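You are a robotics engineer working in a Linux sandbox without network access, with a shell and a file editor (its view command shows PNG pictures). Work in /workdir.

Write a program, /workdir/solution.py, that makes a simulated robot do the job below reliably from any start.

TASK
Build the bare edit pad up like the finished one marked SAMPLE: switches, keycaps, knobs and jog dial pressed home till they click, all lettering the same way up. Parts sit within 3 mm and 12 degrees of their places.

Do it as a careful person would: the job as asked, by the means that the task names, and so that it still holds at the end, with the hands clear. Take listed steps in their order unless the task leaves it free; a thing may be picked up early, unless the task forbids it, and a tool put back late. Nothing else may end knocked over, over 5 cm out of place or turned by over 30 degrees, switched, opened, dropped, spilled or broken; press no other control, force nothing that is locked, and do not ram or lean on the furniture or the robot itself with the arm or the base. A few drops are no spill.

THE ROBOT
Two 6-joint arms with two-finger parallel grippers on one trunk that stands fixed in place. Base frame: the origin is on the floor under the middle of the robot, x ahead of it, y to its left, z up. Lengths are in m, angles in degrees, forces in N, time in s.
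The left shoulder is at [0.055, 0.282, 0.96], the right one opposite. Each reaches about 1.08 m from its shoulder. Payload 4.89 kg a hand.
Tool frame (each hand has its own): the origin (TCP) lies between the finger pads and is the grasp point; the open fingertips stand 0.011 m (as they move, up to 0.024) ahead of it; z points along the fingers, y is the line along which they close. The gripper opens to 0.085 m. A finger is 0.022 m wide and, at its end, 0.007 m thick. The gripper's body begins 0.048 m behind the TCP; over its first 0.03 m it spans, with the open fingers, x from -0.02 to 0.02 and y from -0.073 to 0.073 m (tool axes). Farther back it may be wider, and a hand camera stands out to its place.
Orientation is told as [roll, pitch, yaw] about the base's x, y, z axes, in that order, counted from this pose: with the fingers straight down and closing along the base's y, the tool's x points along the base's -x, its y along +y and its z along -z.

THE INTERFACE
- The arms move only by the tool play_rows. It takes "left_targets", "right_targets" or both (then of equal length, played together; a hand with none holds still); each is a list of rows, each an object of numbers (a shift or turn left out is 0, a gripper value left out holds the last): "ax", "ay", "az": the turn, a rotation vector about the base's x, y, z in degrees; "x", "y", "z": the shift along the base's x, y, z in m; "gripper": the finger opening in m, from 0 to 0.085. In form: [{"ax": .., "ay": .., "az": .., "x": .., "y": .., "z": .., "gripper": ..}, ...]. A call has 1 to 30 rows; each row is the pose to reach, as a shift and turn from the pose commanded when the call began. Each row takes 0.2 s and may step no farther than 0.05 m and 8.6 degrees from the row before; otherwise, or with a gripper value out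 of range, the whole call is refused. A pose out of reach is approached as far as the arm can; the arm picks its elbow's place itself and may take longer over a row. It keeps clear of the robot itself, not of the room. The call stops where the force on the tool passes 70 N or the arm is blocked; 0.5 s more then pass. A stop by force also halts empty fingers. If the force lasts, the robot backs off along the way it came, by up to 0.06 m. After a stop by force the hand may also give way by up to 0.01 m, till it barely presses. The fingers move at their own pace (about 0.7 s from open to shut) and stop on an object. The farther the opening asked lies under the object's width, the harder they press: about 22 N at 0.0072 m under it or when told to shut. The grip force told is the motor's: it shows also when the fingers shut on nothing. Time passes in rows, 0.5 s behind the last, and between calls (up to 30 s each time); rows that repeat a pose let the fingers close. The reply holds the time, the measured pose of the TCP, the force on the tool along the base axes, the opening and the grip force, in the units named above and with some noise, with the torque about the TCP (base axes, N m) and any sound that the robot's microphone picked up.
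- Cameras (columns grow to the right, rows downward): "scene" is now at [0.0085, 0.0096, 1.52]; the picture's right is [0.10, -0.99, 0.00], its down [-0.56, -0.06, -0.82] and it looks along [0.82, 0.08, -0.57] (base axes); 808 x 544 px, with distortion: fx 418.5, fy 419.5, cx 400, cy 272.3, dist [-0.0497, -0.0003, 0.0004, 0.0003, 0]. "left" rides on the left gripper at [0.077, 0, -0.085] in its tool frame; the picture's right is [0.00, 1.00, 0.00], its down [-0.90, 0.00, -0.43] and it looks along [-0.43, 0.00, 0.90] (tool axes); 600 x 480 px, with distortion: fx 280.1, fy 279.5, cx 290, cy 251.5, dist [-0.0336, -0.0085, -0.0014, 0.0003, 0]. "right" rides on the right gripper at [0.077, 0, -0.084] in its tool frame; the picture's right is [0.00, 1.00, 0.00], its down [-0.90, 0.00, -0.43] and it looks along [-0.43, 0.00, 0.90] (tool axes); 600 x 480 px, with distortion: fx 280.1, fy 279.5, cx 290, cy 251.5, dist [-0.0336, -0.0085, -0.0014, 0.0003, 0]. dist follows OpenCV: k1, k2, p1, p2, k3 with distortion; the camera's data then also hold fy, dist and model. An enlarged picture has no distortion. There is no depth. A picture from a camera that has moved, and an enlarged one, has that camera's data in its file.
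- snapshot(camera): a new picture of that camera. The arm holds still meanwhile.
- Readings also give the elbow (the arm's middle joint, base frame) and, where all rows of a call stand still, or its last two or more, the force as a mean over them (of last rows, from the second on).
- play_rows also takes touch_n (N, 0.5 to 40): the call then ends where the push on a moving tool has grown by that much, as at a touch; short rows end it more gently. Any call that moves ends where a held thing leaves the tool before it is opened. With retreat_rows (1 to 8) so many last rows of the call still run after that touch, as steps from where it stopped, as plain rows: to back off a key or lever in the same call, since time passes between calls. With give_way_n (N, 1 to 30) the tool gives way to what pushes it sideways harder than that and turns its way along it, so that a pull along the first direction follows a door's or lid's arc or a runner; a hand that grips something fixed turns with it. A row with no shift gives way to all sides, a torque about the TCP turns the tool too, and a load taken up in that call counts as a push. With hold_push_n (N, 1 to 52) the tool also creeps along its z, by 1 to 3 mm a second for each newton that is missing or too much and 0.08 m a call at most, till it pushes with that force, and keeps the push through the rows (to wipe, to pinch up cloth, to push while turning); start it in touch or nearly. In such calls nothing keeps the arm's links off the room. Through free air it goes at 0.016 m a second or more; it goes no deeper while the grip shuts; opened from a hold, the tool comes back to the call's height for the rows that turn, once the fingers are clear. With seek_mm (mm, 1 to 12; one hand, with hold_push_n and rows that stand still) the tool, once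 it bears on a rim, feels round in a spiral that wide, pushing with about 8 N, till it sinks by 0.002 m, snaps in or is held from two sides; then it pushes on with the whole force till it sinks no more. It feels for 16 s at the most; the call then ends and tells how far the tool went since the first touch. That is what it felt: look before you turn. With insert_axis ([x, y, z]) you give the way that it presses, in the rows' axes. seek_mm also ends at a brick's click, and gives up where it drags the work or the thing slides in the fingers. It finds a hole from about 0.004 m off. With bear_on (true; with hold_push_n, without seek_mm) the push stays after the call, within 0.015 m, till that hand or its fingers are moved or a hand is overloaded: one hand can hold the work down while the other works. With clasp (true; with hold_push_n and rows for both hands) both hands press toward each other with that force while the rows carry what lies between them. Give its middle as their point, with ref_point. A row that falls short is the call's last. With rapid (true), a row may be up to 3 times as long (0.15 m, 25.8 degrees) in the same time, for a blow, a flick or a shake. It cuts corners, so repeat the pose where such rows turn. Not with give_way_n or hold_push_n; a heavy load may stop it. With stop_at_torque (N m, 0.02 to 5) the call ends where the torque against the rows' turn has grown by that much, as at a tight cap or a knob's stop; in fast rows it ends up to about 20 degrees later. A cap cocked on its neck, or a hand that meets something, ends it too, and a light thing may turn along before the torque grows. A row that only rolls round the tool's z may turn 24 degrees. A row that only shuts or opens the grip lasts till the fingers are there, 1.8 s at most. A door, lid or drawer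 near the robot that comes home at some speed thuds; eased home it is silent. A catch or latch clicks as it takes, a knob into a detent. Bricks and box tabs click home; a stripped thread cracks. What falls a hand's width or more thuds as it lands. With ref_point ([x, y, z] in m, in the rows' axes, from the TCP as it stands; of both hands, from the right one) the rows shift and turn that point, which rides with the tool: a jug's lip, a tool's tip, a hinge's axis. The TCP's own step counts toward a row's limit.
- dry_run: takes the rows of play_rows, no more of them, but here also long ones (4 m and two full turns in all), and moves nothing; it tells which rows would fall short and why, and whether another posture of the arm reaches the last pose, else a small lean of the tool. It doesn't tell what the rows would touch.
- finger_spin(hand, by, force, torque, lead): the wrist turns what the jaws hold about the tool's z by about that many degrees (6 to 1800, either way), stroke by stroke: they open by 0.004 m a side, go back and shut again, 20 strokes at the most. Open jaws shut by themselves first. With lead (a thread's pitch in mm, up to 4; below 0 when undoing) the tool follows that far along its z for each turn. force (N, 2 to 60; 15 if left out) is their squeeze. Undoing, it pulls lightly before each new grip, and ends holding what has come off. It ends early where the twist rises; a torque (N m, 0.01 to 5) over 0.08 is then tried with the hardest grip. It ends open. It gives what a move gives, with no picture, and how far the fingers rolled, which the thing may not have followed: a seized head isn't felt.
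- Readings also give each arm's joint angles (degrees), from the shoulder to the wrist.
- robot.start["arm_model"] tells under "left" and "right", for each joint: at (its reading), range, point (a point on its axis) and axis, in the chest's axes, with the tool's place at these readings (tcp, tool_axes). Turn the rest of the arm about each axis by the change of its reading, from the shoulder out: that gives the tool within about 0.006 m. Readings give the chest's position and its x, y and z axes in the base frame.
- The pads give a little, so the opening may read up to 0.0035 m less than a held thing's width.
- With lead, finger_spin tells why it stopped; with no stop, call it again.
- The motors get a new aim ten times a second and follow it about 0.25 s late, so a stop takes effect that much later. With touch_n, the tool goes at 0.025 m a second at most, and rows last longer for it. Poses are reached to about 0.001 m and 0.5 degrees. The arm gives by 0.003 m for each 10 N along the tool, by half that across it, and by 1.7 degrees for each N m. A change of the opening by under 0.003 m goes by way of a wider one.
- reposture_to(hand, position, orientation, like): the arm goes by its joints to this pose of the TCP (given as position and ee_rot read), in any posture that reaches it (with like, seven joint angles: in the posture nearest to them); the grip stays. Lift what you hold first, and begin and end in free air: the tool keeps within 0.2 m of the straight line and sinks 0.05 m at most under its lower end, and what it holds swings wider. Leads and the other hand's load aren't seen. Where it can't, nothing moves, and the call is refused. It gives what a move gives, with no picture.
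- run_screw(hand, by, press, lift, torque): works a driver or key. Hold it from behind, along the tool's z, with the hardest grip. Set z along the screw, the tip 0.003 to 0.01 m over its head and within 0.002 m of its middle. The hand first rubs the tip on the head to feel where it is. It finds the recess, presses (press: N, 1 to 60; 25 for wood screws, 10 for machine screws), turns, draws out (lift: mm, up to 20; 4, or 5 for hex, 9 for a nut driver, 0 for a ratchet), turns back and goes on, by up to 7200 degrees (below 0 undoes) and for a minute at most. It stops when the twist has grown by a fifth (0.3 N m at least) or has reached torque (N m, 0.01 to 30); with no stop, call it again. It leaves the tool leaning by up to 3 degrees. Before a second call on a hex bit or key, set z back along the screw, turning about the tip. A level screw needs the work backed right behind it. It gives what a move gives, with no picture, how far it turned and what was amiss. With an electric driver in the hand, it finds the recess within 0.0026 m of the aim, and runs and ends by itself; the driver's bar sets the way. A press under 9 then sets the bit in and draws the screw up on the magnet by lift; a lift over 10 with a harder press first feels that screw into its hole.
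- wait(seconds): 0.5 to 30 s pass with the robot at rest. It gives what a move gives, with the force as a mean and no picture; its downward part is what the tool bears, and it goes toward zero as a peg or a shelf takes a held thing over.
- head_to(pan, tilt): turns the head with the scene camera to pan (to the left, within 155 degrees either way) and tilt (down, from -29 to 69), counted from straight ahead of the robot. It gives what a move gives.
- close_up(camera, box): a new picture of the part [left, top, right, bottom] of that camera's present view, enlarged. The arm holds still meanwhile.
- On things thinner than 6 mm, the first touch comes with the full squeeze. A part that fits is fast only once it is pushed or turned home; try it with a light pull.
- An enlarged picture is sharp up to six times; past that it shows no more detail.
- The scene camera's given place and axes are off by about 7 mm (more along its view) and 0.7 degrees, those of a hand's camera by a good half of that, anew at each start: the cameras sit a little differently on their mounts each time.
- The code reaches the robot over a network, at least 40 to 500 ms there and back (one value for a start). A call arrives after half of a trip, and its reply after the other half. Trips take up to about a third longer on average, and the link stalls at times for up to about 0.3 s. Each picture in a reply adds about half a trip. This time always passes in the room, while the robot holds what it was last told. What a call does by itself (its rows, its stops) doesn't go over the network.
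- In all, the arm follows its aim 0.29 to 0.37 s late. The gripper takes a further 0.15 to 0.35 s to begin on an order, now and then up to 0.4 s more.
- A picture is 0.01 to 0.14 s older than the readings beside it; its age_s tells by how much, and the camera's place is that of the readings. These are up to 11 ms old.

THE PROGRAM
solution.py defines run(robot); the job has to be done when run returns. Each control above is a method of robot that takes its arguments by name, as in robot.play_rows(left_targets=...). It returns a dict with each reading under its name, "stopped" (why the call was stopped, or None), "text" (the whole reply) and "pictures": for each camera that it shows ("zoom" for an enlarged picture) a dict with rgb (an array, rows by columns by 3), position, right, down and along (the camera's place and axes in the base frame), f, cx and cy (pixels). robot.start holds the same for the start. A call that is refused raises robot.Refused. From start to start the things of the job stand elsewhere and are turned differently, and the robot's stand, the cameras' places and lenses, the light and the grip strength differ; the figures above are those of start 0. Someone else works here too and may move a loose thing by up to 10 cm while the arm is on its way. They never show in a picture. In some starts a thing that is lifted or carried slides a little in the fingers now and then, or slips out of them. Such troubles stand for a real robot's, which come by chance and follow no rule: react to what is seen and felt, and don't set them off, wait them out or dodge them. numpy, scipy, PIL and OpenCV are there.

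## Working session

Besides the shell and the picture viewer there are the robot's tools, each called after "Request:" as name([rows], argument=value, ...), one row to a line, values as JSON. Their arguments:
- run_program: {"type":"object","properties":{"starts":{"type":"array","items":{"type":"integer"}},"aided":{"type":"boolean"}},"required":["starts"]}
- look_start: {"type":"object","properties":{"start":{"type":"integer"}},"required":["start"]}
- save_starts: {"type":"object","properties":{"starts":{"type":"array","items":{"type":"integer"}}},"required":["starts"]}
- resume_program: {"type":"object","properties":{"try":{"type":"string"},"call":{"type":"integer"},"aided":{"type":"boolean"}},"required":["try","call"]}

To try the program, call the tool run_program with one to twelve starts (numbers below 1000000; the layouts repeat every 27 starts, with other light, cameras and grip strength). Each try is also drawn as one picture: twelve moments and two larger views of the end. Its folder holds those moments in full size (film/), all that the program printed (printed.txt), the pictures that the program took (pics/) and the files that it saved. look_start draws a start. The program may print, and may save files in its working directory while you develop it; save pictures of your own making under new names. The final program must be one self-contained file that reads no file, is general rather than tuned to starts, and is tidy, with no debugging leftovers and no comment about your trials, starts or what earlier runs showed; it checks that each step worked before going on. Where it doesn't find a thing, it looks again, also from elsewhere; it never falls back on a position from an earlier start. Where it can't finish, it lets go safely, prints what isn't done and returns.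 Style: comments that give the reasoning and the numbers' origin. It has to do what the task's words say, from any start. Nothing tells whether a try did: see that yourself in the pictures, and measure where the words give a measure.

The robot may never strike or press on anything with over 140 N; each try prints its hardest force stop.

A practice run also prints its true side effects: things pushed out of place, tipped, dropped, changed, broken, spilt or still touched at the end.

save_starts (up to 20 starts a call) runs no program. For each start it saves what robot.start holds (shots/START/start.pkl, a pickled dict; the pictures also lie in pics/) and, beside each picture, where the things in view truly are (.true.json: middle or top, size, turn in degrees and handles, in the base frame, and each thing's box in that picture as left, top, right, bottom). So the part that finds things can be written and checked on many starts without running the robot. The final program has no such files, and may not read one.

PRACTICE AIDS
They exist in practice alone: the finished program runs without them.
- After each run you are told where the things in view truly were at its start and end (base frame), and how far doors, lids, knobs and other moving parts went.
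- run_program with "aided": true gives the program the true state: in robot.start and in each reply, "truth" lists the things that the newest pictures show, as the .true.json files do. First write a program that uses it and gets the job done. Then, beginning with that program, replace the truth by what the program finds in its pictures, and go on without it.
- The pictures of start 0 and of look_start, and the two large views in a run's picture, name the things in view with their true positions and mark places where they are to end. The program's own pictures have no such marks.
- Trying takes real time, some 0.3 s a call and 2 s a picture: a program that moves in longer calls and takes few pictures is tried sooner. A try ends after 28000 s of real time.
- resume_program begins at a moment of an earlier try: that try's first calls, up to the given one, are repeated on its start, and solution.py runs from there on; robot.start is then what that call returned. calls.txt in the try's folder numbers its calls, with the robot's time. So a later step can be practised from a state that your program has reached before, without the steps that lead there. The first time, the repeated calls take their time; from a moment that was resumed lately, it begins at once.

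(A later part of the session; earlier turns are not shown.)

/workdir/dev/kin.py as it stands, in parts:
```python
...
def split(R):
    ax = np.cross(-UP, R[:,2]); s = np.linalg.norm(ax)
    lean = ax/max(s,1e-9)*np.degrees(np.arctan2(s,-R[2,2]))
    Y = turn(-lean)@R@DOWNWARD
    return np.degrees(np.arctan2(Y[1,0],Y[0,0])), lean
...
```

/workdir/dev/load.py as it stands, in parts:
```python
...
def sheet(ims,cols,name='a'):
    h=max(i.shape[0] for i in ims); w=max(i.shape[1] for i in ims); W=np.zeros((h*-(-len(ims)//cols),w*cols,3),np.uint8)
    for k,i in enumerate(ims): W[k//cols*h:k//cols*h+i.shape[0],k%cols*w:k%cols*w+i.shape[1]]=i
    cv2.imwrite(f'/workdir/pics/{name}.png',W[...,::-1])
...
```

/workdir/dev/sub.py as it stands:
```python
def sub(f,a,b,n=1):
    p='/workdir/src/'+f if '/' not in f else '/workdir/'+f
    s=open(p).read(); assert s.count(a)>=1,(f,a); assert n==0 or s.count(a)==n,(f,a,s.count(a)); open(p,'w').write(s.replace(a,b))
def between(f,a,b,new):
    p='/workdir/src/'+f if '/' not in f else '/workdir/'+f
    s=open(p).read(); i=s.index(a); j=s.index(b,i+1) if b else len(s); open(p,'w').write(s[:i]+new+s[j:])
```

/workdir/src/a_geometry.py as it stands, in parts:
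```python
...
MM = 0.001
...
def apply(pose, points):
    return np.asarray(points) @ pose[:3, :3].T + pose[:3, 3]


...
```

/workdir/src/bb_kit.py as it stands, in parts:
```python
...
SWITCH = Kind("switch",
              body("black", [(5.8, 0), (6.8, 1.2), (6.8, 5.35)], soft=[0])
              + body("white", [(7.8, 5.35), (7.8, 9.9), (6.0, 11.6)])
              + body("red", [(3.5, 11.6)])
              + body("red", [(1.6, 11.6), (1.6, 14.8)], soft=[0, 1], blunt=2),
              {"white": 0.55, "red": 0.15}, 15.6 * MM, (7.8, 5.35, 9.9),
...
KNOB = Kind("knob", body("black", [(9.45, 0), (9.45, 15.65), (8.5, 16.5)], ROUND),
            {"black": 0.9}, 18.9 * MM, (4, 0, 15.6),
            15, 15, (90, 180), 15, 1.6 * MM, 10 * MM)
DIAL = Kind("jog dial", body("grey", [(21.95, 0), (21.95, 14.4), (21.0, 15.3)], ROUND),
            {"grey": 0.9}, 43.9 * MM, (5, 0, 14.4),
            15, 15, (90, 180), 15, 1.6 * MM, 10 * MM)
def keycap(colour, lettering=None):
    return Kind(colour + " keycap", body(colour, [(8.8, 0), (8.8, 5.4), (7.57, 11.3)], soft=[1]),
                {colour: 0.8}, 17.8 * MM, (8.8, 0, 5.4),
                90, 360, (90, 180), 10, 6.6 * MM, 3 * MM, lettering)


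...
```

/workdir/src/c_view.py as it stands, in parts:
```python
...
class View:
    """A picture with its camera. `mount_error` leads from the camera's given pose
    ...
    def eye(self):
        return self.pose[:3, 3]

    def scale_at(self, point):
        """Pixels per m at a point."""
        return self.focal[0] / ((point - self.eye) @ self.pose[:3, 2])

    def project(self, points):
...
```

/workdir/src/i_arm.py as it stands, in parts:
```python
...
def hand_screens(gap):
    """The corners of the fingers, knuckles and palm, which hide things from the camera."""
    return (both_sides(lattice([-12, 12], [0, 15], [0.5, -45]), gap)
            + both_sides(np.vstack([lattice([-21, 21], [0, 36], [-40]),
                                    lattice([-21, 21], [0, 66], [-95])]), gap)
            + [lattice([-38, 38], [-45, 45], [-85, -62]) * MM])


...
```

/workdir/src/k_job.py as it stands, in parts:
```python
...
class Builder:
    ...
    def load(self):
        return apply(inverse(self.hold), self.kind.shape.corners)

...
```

```bash
cd /workdir && grep -h "  fit " runs/011*/log.txt | awk '{for(i=1;i<=NF;i++) if($i=="q") q=$(i+1); if (q>0.5 && q<0.78) print}' | cut -c1-140 | awk '!s[$4 int($8/8) int($9/8)]++' | head -50; grep -h letters runs/011*/log.txt | cut -c13-100 | sort | awk 'NR%2' | head -30
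```

```text
 602   842   fit blue keycap q 0.75 [897.1  76.7 781.7] yaw 31.7 tilt 1.7 ['0.89 0.70', '0.89 0.51'] cpu 0.1
 706   988   fit white keycap q 0.76 [881.6 201.2 779.9] yaw 75.7 tilt 0.0 ['0.74 0.60', '0.84 0.75'] cpu 0.1
 806  1134   fit black keycap q 0.68 [882.7 455.6 791.5] yaw -104.3 tilt 115.0 ['0.56 1.00', '0.53 0.97'] cpu 1.0
 833  1183   fit black keycap q 0.70 [851.5 352.7 788.7] yaw 89.2 tilt 90.0 ['0.79 0.47', '0.59 0.95'] cpu 1.1
 860  1223   fit black keycap q 0.62 [847.6 403.  788.7] yaw -80.0 tilt 90.0 ['0.47 0.75', '0.60 0.86'] cpu 2.2
 887  1266   fit black keycap q 0.75 [853.4 363.  791.2] yaw -150.9 tilt 180.0 ['0.82 0.73', '0.66 0.83'] cpu 0.5
 911  1303   fit black keycap q 0.63 [870.6 409.7 791.5] yaw 83.5 tilt 115.0 ['0.46 0.91', '0.57 0.89'] cpu 1.1
 935  1340   fit black keycap q 0.67 [822.4 422.1 787.1] yaw 3.5 tilt 55.0 ['0.65 0.73', '0.56 0.93'] cpu 1.0
 962  1378   fit black keycap q 0.72 [827.  382.5 796.9] yaw -179.1 tilt 115.0 ['0.81 0.96', '0.57 0.63'] cpu 2.2
1014  1450   fit knob q 0.69 [ 755.6 -163.9  783.9] yaw -37.8 tilt 87.9 ['0.80 0.89', '0.60 0.84'] cpu 1.1
1033  1483   fit knob q 0.69 [ 768.1 -153.9  782.6] yaw 126.3 tilt 90.5 ['0.71 0.96', '0.67 0.82'] cpu 1.1
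1051  1508   fit knob q 0.66 [ 762.4 -158.5  796.4] yaw -175.5 tilt 180.0 ['0.62 0.97', '0.52 0.75'] cpu 1.1
1064  1531   fit knob q 0.73 [ 765.2 -167.   789.2] yaw 127.5 tilt 90.0 ['0.71 0.70', '0.76 0.73'] cpu 0.3
1091  1572   fit knob q 0.66 [ 724.7 -120.2  796.4] yaw 179.8 tilt 180.0 ['0.73 0.52', '0.60 0.75'] cpu 1.2
1118  1611   fit knob q 0.68 [754.3 -78.1 789.2] yaw -155.8 tilt 90.0 ['0.63 0.85', '0.67 0.63'] cpu 1.2
1145  1651   fit knob q 0.60 [704.  -42.1 795.6] yaw -177.1 tilt 178.0 ['0.64 0.60', '0.65 0.82'] cpu 1.1
1170  1693   fit knob q 0.72 [ 742.3 -111.9  783.5] yaw 140.8 tilt 87.9 ['0.75 0.95', '0.74 0.79'] cpu 0.3
1190  1728   fit knob q 0.76 [782.4 541.7 779.9] yaw 15.6 tilt 0.0 ['0.84 0.86', '0.67 0.68'] cpu 0.1
1379  2007   fit switch q 0.52 [ 585.8 -393.6  792.7] yaw -83.1 tilt 141.0 ['0.44 0.81', '0.47 0.49'] cpu 1.4
1478  2164   fit switch q 0.58 [994.8 180.2 779.9] yaw 74.0 tilt 0.0 ['0.62 0.60', '0.57 0.51'] cpu 1.4
 998  1151   fit switch q 0.56 [904.7 163.  784. ] yaw -113.2 tilt 85.5 ['0.77 0.33', '0.59 0.59'] cpu 1.4
1290  1508   fit black keycap q 0.64 [695.7 437.6 797. ] yaw -42.4 tilt 90.0 ['0.47 1.00', '0.56 0.89'] cpu 2.1
1302  1524   fit black keycap q 0.66 [702.8 431.4 797. ] yaw 140.2 tilt 90.0 ['0.61 0.98', '0.50 0.79'] cpu 2.1
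1502  1772   fit knob q 0.69 [778.5 -54.5 783.3] yaw 118.3 tilt 89.6 ['0.71 0.94', '0.69 0.79'] cpu 1.3
1522  1796   fit knob q 0.68 [751.8 431.2 788.7] yaw 147.5 tilt 90.0 ['0.70 0.75', '0.74 0.46'] cpu 1.1
1814  2184   fit switch q 0.54 [962.6 175.4 781.8] yaw 9.0 tilt 25.0 ['0.56 0.56', '0.50 0.54'] cpu 1.4
1835  2214   fit switch q 0.51 [904.1 143.7 787.1] yaw 135.4 tilt 90.0 ['0.53 0.29', '0.49 0.71'] cpu 1.3
1844  2231   fit switch q 0.51 [921.7 272.3 779.3] yaw 19.6 tilt 0.0 ['0.59 0.37', '0.56 0.32'] cpu 1.3
2023  2460   fit switch q 0.56 [989.8 132.2 779.3] yaw 79.0 tilt 0.0 ['0.51 0.58', '0.60 0.53'] cpu 1.5
2031  2468   fit switch q 0.55 [990.2 178.3 787.1] yaw 174.8 tilt 90.0 ['0.62 0.58', '0.46 0.58'] cpu 1.5
 182   221   fit switch q 0.76 [863.7 124.8 799. ] yaw 90.0 tilt 5.4 ['0.90 0.84', '0.80 0.66'] cpu 0.3
 607   717   fit blue keycap q 0.64 [1010.1   44.3  788.7] yaw -94.3 tilt 90.0 ['0.60 0.54', '0.79 0.50'] cpu 1.0
 652   760   fit blue keycap q 0.60 [1008.9   33.2  788.5] yaw -69.8 tilt 104.8 ['0.69 0.50', '0.78 0.50'] cpu 1.0
 679   787   fit purple keycap q 0.77 [737.9 118.9 779.9] yaw 74.4 tilt 0.0 ['0.74 0.57', '0.88 0.75'] cpu 0.1
 743   865   fit white keycap q 0.71 [ 754.9 -117.3  779.9] yaw 30.9 tilt 0.0 ['0.75 0.51', '0.81 0.54'] cpu 1.0
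 875  1031   fit black keycap q 0.68 [733.6 272.4 791.5] yaw 88.8 tilt 115.0 ['0.45 0.98', '0.65 0.98'] cpu 1.0
 909  1070   fit black keycap q 0.63 [733.4 268.  791.2] yaw -111.9 tilt 180.0 ['0.52 0.86', '0.61 0.69'] cpu 1.0
 952  1129   fit black keycap q 0.69 [756.3 373.1 796.9] yaw 84.2 tilt 115.0 ['0.64 0.87', '0.55 0.96'] cpu 2.1
1091  1307   fit knob q 0.75 [751.6 367.1 789.3] yaw 61.1 tilt 90.0 ['0.73 0.59', '0.82 0.83'] cpu 0.3
1152  1382   fit knob q 0.66 [793.4 416.7 789.3] yaw -120.4 tilt 90.0 ['0.67 0.76', '0.63 0.59'] cpu 1.0
 539   857   fit white keycap q 0.73 [763.9 -75.7 780.5] yaw 79.4 tilt 0.0 ['0.82 0.46', '0.80 0.66'] cpu 0.1
 720  1152   fit black keycap q 0.70 [922.9 296.8 792.1] yaw 72.2 tilt 115.0 ['0.46 1.00', '0.67 0.99'] cpu 1.0
 739  1185   fit black keycap q 0.64 [919.  294.7 795.1] yaw -46.6 tilt 90.0 ['0.48 0.95', '0.53 0.98'] cpu 2.0
 775  1244   fit black keycap q 0.76 [920.1 255.2 787.7] yaw -1.7 tilt 55.0 ['0.73 0.73', '0.73 0.92'] cpu 1.1
 945  1505   fit knob q 0.77 [900.4 296.7 789.8] yaw -59.5 tilt 90.0 ['0.71 0.94', '0.74 0.77'] cpu 0.3
 letters black keycap ['0.24', '0.02', '0.23', '0.01']
 letters blue keycap ['0.85', '0.08', '0.79', '0.06']
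 letters blue keycap ['0.96', '0.11', '0.88', '0.12']
 letters blue keycap ['0.98', '0.13', '0.89', '0.12']
 letters green keycap ['0.97', '0.06', '0.72', '0.11']
 letters green keycap ['0.98', '0.07', '0.73', '0.09']
 letters orange keycap ['0.91', '0.06', '0.80', '0.03']
 letters purple keycap ['0.95', '0.16', '0.78', '0.16']
 letters purple keycap ['0.98', '0.16', '0.78', '0.16']
 letters red keycap ['0.96', '0.23', '0.63', '0.26']
 letters red keycap ['0.98', '0.26', '0.62', '0.22']
 letters white keycap ['0.95', '0.14', '0.85', '0.12']
 letters white keycap ['0.96', '0.14', '0.85', '0.13']
 letters yellow keycap ['0.85', '0.14', '0.64', '0.15']
 letters yellow keycap ['0.93', '0.14', '0.71', '0.14']
 letters yellow keycap ['0.95', '0.18', '0.73', '0.18']
```

```bash
cd /workdir && cat >> dev/load.py <<'EOF'
import re,functools
@functools.lru_cache(None)
def runinfo(run):
    d=pickle.load(open(glob.glob(f'/workdir/runs/{run}')[0]+'/views.pkl','rb')); d['by']={v['n']:v for v in d['views']}; return d
def getview(run,n):
    i=runinfo(run)['by'][n]; f=glob.glob(f'/workdir/runs/{run}/pics/{n:03d}_*.png')[0]; P=i['pose']
    pic=dict(rgb=cv2.imread(f)[...,::-1],position=P[:3,3],right=P[:3,0],down=P[:3,1],along=P[:3,2],f=i['focal'][0],fy=i['focal'][1],cx=i['centre'][0],cy=i['centre'][1],dist=i['dist'])
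    v=View(pic,np.eye(4),i['wood'],[] if i['tool'] is None else [apply(i['tool'],c) for c in hand_screens(i['gap'])]); v.i=i; v.n=n; return v
def kind_of(run,name):
    return {'switch':SWITCH,'knob':KNOB,'jog dial':DIAL}.get(name) or keycap(name.split()[0],dict(runinfo(run)['letters'])[name])
def cases(pattern):
    for f in sorted(glob.glob(f'/workdir/runs/{pattern}/log.txt')):
        run=f.split('/')[-2]
        for m in re.finditer(r'locate (.*?) \[(\d+), (\d+)\] ([-\d.]+) \[(.*?)\]',open(f).read()):
            yield run,m[1],(int(m[2]),int(m[3])),float(m[4]),np.array(m[5].split(),float)*MM
def crop(v,p,w=.045,size=200,label=''):
    k=size/(w*v.scale_at(p)); u=v.project(p)
    im=cv2.warpAffine(v.rgb,np.array([[k,0,size/2-k*u[0]],[0,k,size/2-k*u[1]]]),(size,size),flags=cv2.INTER_AREA)
    cv2.putText(im,label,(2,12),0,.42,(0,255,255),1,cv2.LINE_AA); return im
EOF
cat > dev/t.py <<'EOF'
exec(open('dev/load.py').read())
ims=[]
want={'011_start54':[602,706,806,887,1014,1064,1190,1478],'011_start55':[998,1290,1502],'011_start58':[182,607,743,1091],'011_start59':[539,775,945]}
for run,name,ns,sc,p in cases('011*'):
    if ns[1] in want[run]:
        for n in ns:
            v=getview(run,n); ims.append(crop(v,p,label=f'{run[-2:]} {n} {name}'))
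        M=v.masks; v.rgb=np.uint8(np.dstack([M['black'],M['white'],M['desk']*.6])*255); ims.append(crop(v,p))
sheet(ims,9)
EOF
python dev/t.py; grep -n green runs/011_start54/log.txt | head -5 | cut -c1-150
```

```text
Traceback (most recent call last):
  File "/workdir/dev/t.py", line 7, in <module>
    v=getview(run,n); ims.append(crop(v,p,label=f'{run[-2:]} {n} {name}'))
  File "<string>", line 32, in getview
IndexError: list index out of range
```

View /workdir/pics/a.png

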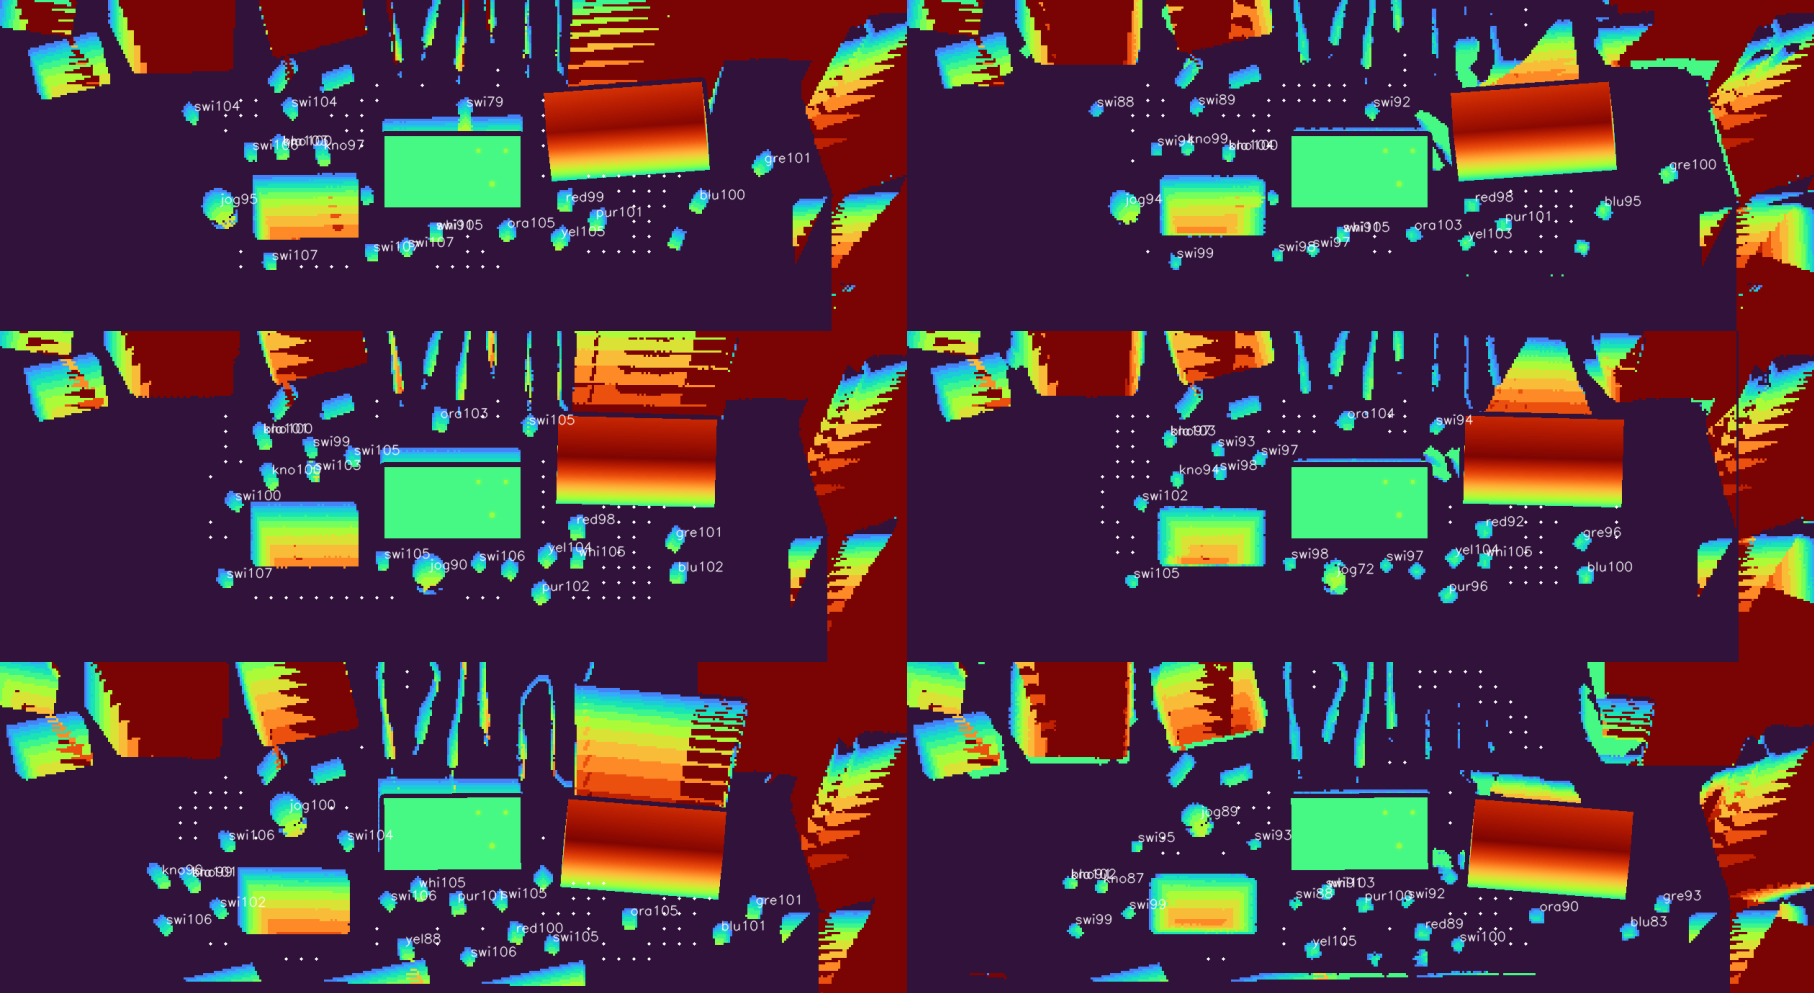

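```bash
cd /workdir && ls runs/011_start54/pics/*.png | wc -l; ls runs/011_start54/pics | grep png | sort -n | sed -n '1,24p;$p' | tr '\n' ' '; python -c "
import pickle; d=pickle.load(open('runs/011_start54/views.pkl','rb')); print(len(d['views']),[v['n'] for v in d['views']][:22]); print([n for n,_ in d['letters']])"; grep SEAT runs/011_start54/log.txt | tr -s ' ' | tr '\n' ';'
```

```text
378
000_left.png 000_right.png 000_scene.png 005_scene.png 006_zoom.png 007_zoom.png 009_scene.png 010_zoom.png 011_zoom.png 012_zoom.png 014_scene.png 015_zoom.png 016_zoom.png 017_zoom.png 018_zoom.png 022_zoom.png 026_zoom.png 030_zoom.png 034_zoom.png 035_left.png 041_zoom.png 045_zoom.png 049_zoom.png 053_zoom.png 1550_zoom.png 375 [4, 5, 6, 8, 9, 10, 11, 13, 14, 15, 16, 17, 20, 23, 26, 29, 30, 34, 37, 40, 43, 44]
['blue keycap', 'orange keycap', 'purple keycap', 'white keycap', 'red keycap', 'green keycap', 'black keycap', 'yellow keycap']
 86 133 SEAT 0 switch True; 120 177 SEAT 1 switch True; 156 227 SEAT 2 switch True; 197 284 SEAT 3 switch True; 230 331 SEAT 4 switch True; 521 731 SEAT 5 switch False; 554 776 SEAT 6 switch True; 594 830 SEAT 7 switch True; 631 885 SEAT 8 blue keycap True; 667 936 SEAT 9 orange keycap True; 698 980 SEAT 10 purple keycap True; 763 1077 SEAT 11 white keycap True; 798 1126 SEAT 12 red keycap True; 972 1394 SEAT 14 black keycap False;1006 1441 SEAT 15 yellow keycap True;1181 1714 SEAT 16 knob False;1219 1770 SEAT 17 knob True;1288 1875 SEAT 18 jog dial True;
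```

```bash
cd /workdir && python - <<'EOF'
exec(open('/workdir/dev/sub.py').read())
sub('dev/load.py',"d['by']={v['n']:v for v in d['views']}; return d","""d['by']={v['n']:v for v in d['views']}
    for v,f in zip(d['views'],sorted(glob.glob(f'/workdir/runs/{run}/pics/*.png'),key=lambda f:int(f.split('/')[-1].split('_')[0]))[3:]): v['file']=f
    return d""")
sub('dev/load.py',"f=glob.glob(f'/workdir/runs/{run}/pics/{n:03d}_*.png')[0]","f=i['file']")
EOF
python dev/t.py && echo ok
```

```text
ok
```

View /workdir/pics/a.png

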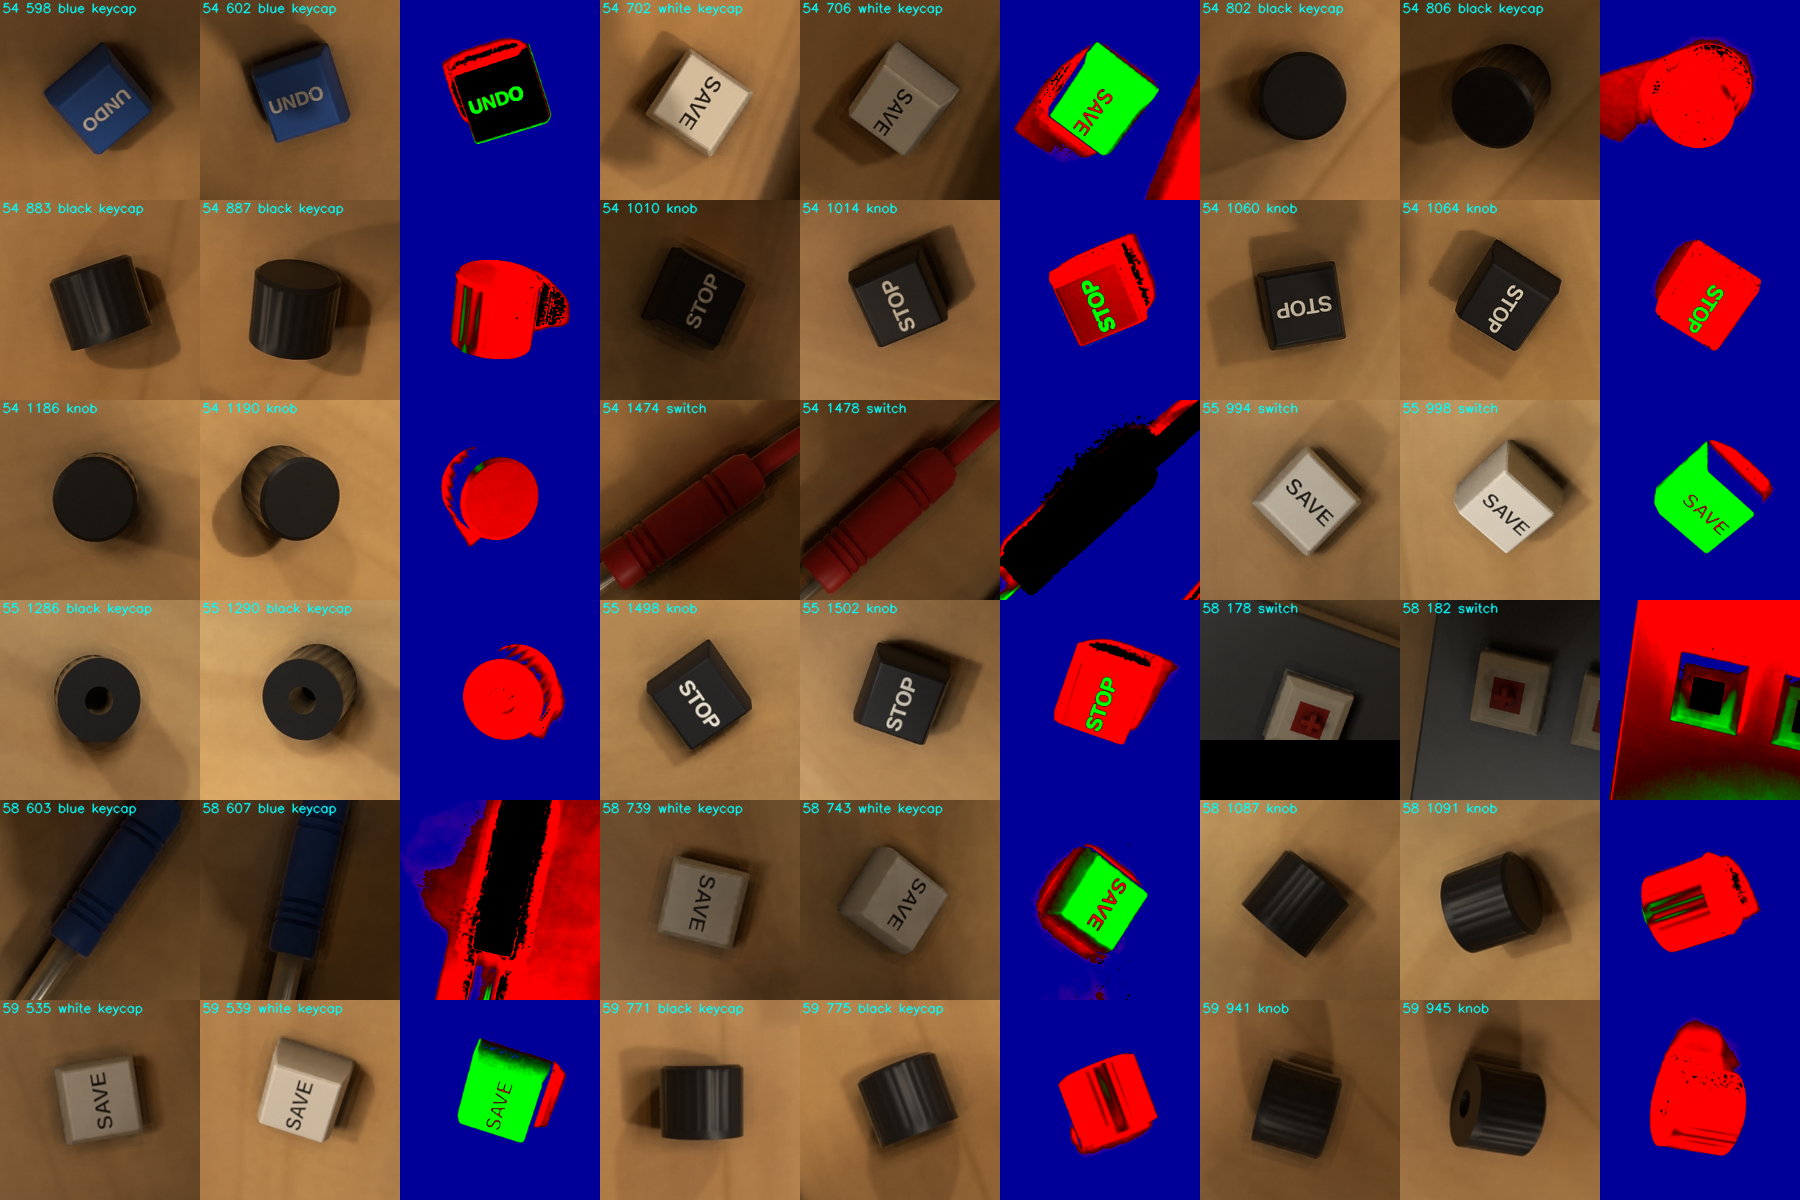

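```bash
cd /workdir && wc -l src/*.py dev/*.py && cat src/a_geometry.py src/b_shapes.py src/bb_kit.py
```

```text
    90 src/a_geometry.py
   101 src/b_shapes.py
    86 src/bb_kit.py
    96 src/c_view.py
   122 src/d_fit.py
   103 src/e_pad.py
   100 src/f_sample.py
    79 src/g_parts.py
   120 src/h_desk.py
   195 src/i_arm.py
   163 src/j_plan.py
   434 src/k_job.py
    81 dev/ba.py
    42 dev/base.py
    73 dev/debug.py
    30 dev/exp.py
    56 dev/kin.py
    47 dev/load.py
   118 dev/mock.py
    11 dev/mont.py
    14 dev/reach.py
     6 dev/sub.py
     9 dev/t.py
    25 dev/tcal.py
    27 dev/tcls.py
    22 dev/tcls2.py
    28 dev/tcol.py
    21 dev/tdesk.py
    32 dev/tdim.py
    38 dev/tpad.py
    37 dev/tpad2.py
    42 dev/tri.py
    14 dev/tsam.py
  2462 total
import itertools
from contextlib import suppress
from dataclasses import dataclass, replace
from functools import cached_property

import cv2
import numpy as np
from scipy import ndimage
from scipy.optimize import least_squares
from scipy.spatial import ConvexHull
from scipy.spatial.transform import Rotation

# ----------------------------------------------------------------------------
# Geometry. Lengths are in m, angles in degrees, poses are 4 x 4 matrices.
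# ----------------------------------------------------------------------------

MM = 0.001
X, Y, UP = np.eye(3)
DOWNWARD = np.diag([-1.0, 1.0, -1.0])  # the tool's axes at roll, pitch, yaw 0


def turn(rotation_vector):
    return Rotation.from_rotvec(rotation_vector, degrees=True).as_matrix()


def turn_of(axes):
    return Rotation.from_matrix(axes).as_rotvec(degrees=True)


def norm(vectors):
    return np.linalg.norm(vectors, axis=-1)


def unit(vectors):
    return vectors / np.maximum(norm(vectors), 1e-12)[..., None]


def wrap(angle):
    return (angle + 180) % 360 - 180


def angle_between(a, b):
    return np.degrees(np.arccos(np.clip(unit(a) @ unit(b), -1, 1)))


def heading(vector):
    return np.degrees(np.arctan2(vector[1], vector[0]))


def pose_of(place=(0, 0, 0), axes=np.eye(3)):
    pose = np.eye(4)
    pose[:3, :3], pose[:3, 3] = axes, place
    return pose


def shifted(pose, by):
    return pose_of(pose[:3, 3] + by, pose[:3, :3])


def inverse(pose):
    return np.linalg.inv(pose)


def tilt_of(pose):
    return angle_between(pose[:3, 2], UP)


def spun(pose, angle):
    return pose @ pose_of(axes=turn(UP * angle))


def apply(pose, points):
    return np.asarray(points) @ pose[:3, :3].T + pose[:3, 3]


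def ramp(values, zero, one):
    return np.clip((values - zero) / (one - zero), 0, 1)


def lattice(*axes):
    return np.array(list(itertools.product(*axes)), float)


def grid(reach, step, first=X, second=Y):
    """Offsets on a square grid in the plane of two directions, out to a radius."""
    ticks = np.arange(-round(reach / step), round(reach / step) + 1) * step
    offsets = (ticks[:, None, None] * first + ticks[:, None] * second).reshape(-1, 3)
    return offsets[norm(offsets) <= reach + step / 2]


# ----------------------------------------------------------------------------
# Shapes
# ----------------------------------------------------------------------------

@dataclass
class Shape:
    """Convex bodies, given by points on their edges and faces."""
    edges: np.ndarray    # rows: point, direction, and the normal if it is on a round wall
    faces: np.ndarray    # rows: point, colour number
    hulls: list          # each body's corners
    planes: list         # each body's bounding planes

    def __add__(self, other):
        return Shape(np.vstack([self.edges, other.edges]), np.vstack([self.faces, other.faces]),
                     self.hulls + other.hulls, self.planes + other.planes)

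    def at(self, place):
        return Shape(self.edges + np.r_[place, np.zeros(6)], self.faces + np.r_[place, 0],
                     [hull + place for hull in self.hulls],
                     [p - np.outer(p[:, :3] @ place, [0, 0, 0, 1]) for p in self.planes])

    @cached_property
    def corners(self):
        return np.vstack(self.hulls)

    @cached_property
    def middle(self):
        return (self.corners.min(0) + self.corners.max(0)) / 2

    def in_sight(self, points, eye):
        """Whether the ray from each point to the eye misses all bodies. They are
        shrunk a little, so that a body's own near surface hides nothing."""
        clear = np.ones(len(points), bool)
        for planes in self.planes:
            outside = points @ planes[:, :3].T + planes[:, 3] + 0.1 * MM
            rate = (eye - points) @ planes[:, :3].T + 1e-12
            crossing = -outside / rate
            enters = np.where(rate < 0, crossing, 0).max(1).clip(0)
            clear &= enters >= np.where(rate > 0, crossing, 1).min(1)
        return clear

    def edges_seen(self, eye):
        points, directions, normals = np.hsplit(self.edges, 3)
        # A round wall makes an edge only where the view grazes it.
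        seen = np.abs((normals * unit((eye - points) * [1, 1, 0])).sum(1)) < np.sin(np.pi / ROUND)
        seen[seen] = self.in_sight(points[seen], eye)
        return points[seen], directions[seen]

    def resting(self, axes):
        """The pose with these axes that has the middle over the origin and the
        lowest corner level with it."""
        place = -axes @ self.middle
        place[2] = -(self.corners @ axes[2]).min()
        return pose_of(place, axes)


# Hues as log(red / green) and log(green / blue), less those of the desk's wood:
# that takes out the camera's colour cast and most of the shading.
HUES = {"red": (0.9, -0.3), "orange": (0.35, 0.75), "yellow": (-0.08, 0.85),
        "green": (-1.0, 0.2), "blue": (-0.7, -1.02), "purple": (0.23, -1.1)}
COLOURS = [*HUES, "white", "black", "grey"]
ROUND = 24  # sides of a round body


def body(colour, rings, sides=4, soft=(), longer=0.0, pitch=2.0, blunt=1.0):
    """An upright square or round body from rings of (half width, height), in mm.
    One ring alone is a printed patch. `soft` rings make no visible edge; nor do
    the last `blunt` mm before a corner. `longer` adds to the half width in x."""
    angles = (np.arange(sides) + 0.5) * 2 * np.pi / sides
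    outward = np.column_stack([np.cos(angles), np.sin(angles), np.zeros(sides)])
    if sides == 4:
        outward = np.sign(outward)
    loops = np.array([outward * [half + longer, half, 0] + UP * z for half, z in rings])
    edges = []

    def add_edge(a, b, spare, normal=(0, 0, 0)):
        length = norm(b - a) - 2 * spare
        count = max(1, round(length / pitch))
        for along in spare + (np.arange(count) + 0.5) / count * length:
            edges.append(np.r_[(a + unit(b - a) * along) * MM, unit(b - a), normal])

    for loop in np.delete(loops, soft, axis=0):
        for a, b, out in zip(loop, np.roll(loop, 1, axis=0), outward):
            if sides < ROUND:
                add_edge(a, b, blunt)
            else:
                edges.append(np.r_[a * MM, np.cross(UP, out), 0, 0, 0])
    for lower, upper in zip(loops, loops[1:]):
        for a, b, out in zip(lower, upper, outward):
            if b[2] - a[2] > pitch and blunt <= pitch / 2:
                add_edge(a, b, 0, out * (sides == ROUND))

    girdles = [loops[i] * [0.75, 0.75, 1] for i in (0, -1)] + list((loops[1:] + loops[:-1]) / 2)
    faces = np.vstack([g * share + np.roll(g, 1, axis=0) * (1 - share)
                       for g in girdles for share in (0.2, 0.5, 0.8)]) * MM
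    hulls = [loops.reshape(-1, 3) * MM] if len(rings) > 1 else []
    return Shape(np.reshape(edges, (-1, 9)),
                 np.column_stack([faces, np.full(len(faces), COLOURS.index(colour))]), hulls,
                 [np.unique(ConvexHull(hull).equations.round(7), axis=0) for hull in hulls])


# ----------------------------------------------------------------------------
# The kit. Its sizes were measured in calibrated close-ups. A part's origin is
# the middle of its foot. The pad's is the middle of its top, with x along the
# lettering and y up it.
# ----------------------------------------------------------------------------

@dataclass(eq=False)
class Kind:
    name: str
    shape: Shape
    colours: dict        # the share that each colour has in its picture
    width: float         # between the fingers
    flank: tuple         # half length, foot and top (mm) of the side that a finger holds
    grip_step: int       # it can be gripped every so many degrees round its axis
    symmetry: int        # it is the same after this turn
    tipped: tuple        # the tilts at which it can lie, from its outline
    easy_lean: float     # a lean of the hand that still holds it well for pressing
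    home: float          # its foot's height over the pad's top when it is home
    stroke: float        # from there up to where it is clear of its socket or shaft
    lettering: np.ndarray = None


SWITCH = Kind("switch",
              body("black", [(5.8, 0), (6.8, 1.2), (6.8, 5.35)], soft=[0])
              + body("white", [(7.8, 5.35), (7.8, 9.9), (6.0, 11.6)])
              + body("red", [(3.5, 11.6)])
              + body("red", [(1.6, 11.6), (1.6, 14.8)], soft=[0, 1], blunt=2),
              {"white": 0.55, "red": 0.15}, 15.6 * MM, (7.8, 5.35, 9.9),
              90, 90, (90, 141), 8, -5.2 * MM, 5.2 * MM)
KNOB = Kind("knob", body("black", [(9.45, 0), (9.45, 15.65), (8.5, 16.5)], ROUND),
            {"black": 0.9}, 18.9 * MM, (4, 0, 15.6),
            15, 15, (90, 180), 15, 1.6 * MM, 10 * MM)
DIAL = Kind("jog dial", body("grey", [(21.95, 0), (21.95, 14.4), (21.0, 15.3)], ROUND),
            {"grey": 0.9}, 43.9 * MM, (5, 0, 14.4),
            15, 15, (90, 180), 15, 1.6 * MM, 10 * MM)


def keycap(colour, lettering=None):
    return Kind(colour + " keycap", body(colour, [(8.8, 0), (8.8, 5.4), (7.57, 11.3)], soft=[1]),
                {colour: 0.8}, 17.8 * MM, (8.8, 0, 5.4),
                90, 360, (90, 180), 10, 6.6 * MM, 3 * MM, lettering)


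def shaft(radius, nut):
    return (body("grey", [(nut, 0), (nut, 1.7)], 6, soft=[0], blunt=0.5)
            + body("grey", [(radius, 0), (radius, 11.6)], ROUND, soft=[0, 1], blunt=2))


PAD_HEIGHT = 24.4 * MM
CASE = body("black", [(49.9, -24.4), (49.9, -0.9), (49.3, 0)],
            soft=[0, 2], longer=44.9, pitch=2.5, blunt=8)
SOCKET = body("black", [(7.5, 0)], pitch=3)
SOCKETS = np.array([[-74 + 23 * i, y, 0] for y in (20, -20) for i in range(4)]) * MM
SHAFTS = np.array([[36, 29, 0], [74, 29, 0], [55, -17, 0]]) * MM
# The room that the sample takes with its sign and stand, in its own frame. The
# stand has the desk's colour, so that pictures alone would take it for free desk.
SAMPLE_ROOM = body("grey", [(72, -45), (72, 18)], longer=38).at(Y * 10 * MM)


@dataclass(eq=False)
class Seat:
    kind: Kind
    place: np.ndarray    # on the pad's top
    bare: Shape = None   # what shows there while the part is missing
    under: "Seat" = None
    done: bool = False

    @property
    def foot(self):
        return self.place + UP * self.kind.home


def seats_for(keycaps, done=False):
    """The pad's seats in the order of the task: switches, keycaps, knobs, dial."""
    switches = [Seat(SWITCH, place, SOCKET, done=done) for place in SOCKETS]
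    return (switches
            + [Seat(kind, s.place, under=s, done=done) for kind, s in zip(keycaps, switches)]
            + [Seat(KNOB, place, shaft(3, 6.45), done=done) for place in SHAFTS[:2]]
            + [Seat(DIAL, SHAFTS[2], shaft(4, 7.4), done=done)])


def pad_shape(seats):
    return sum([s.kind.shape.at(s.foot) if s.done else s.bare.at(s.place)
                for s in seats if s.done or s.bare], CASE)
```

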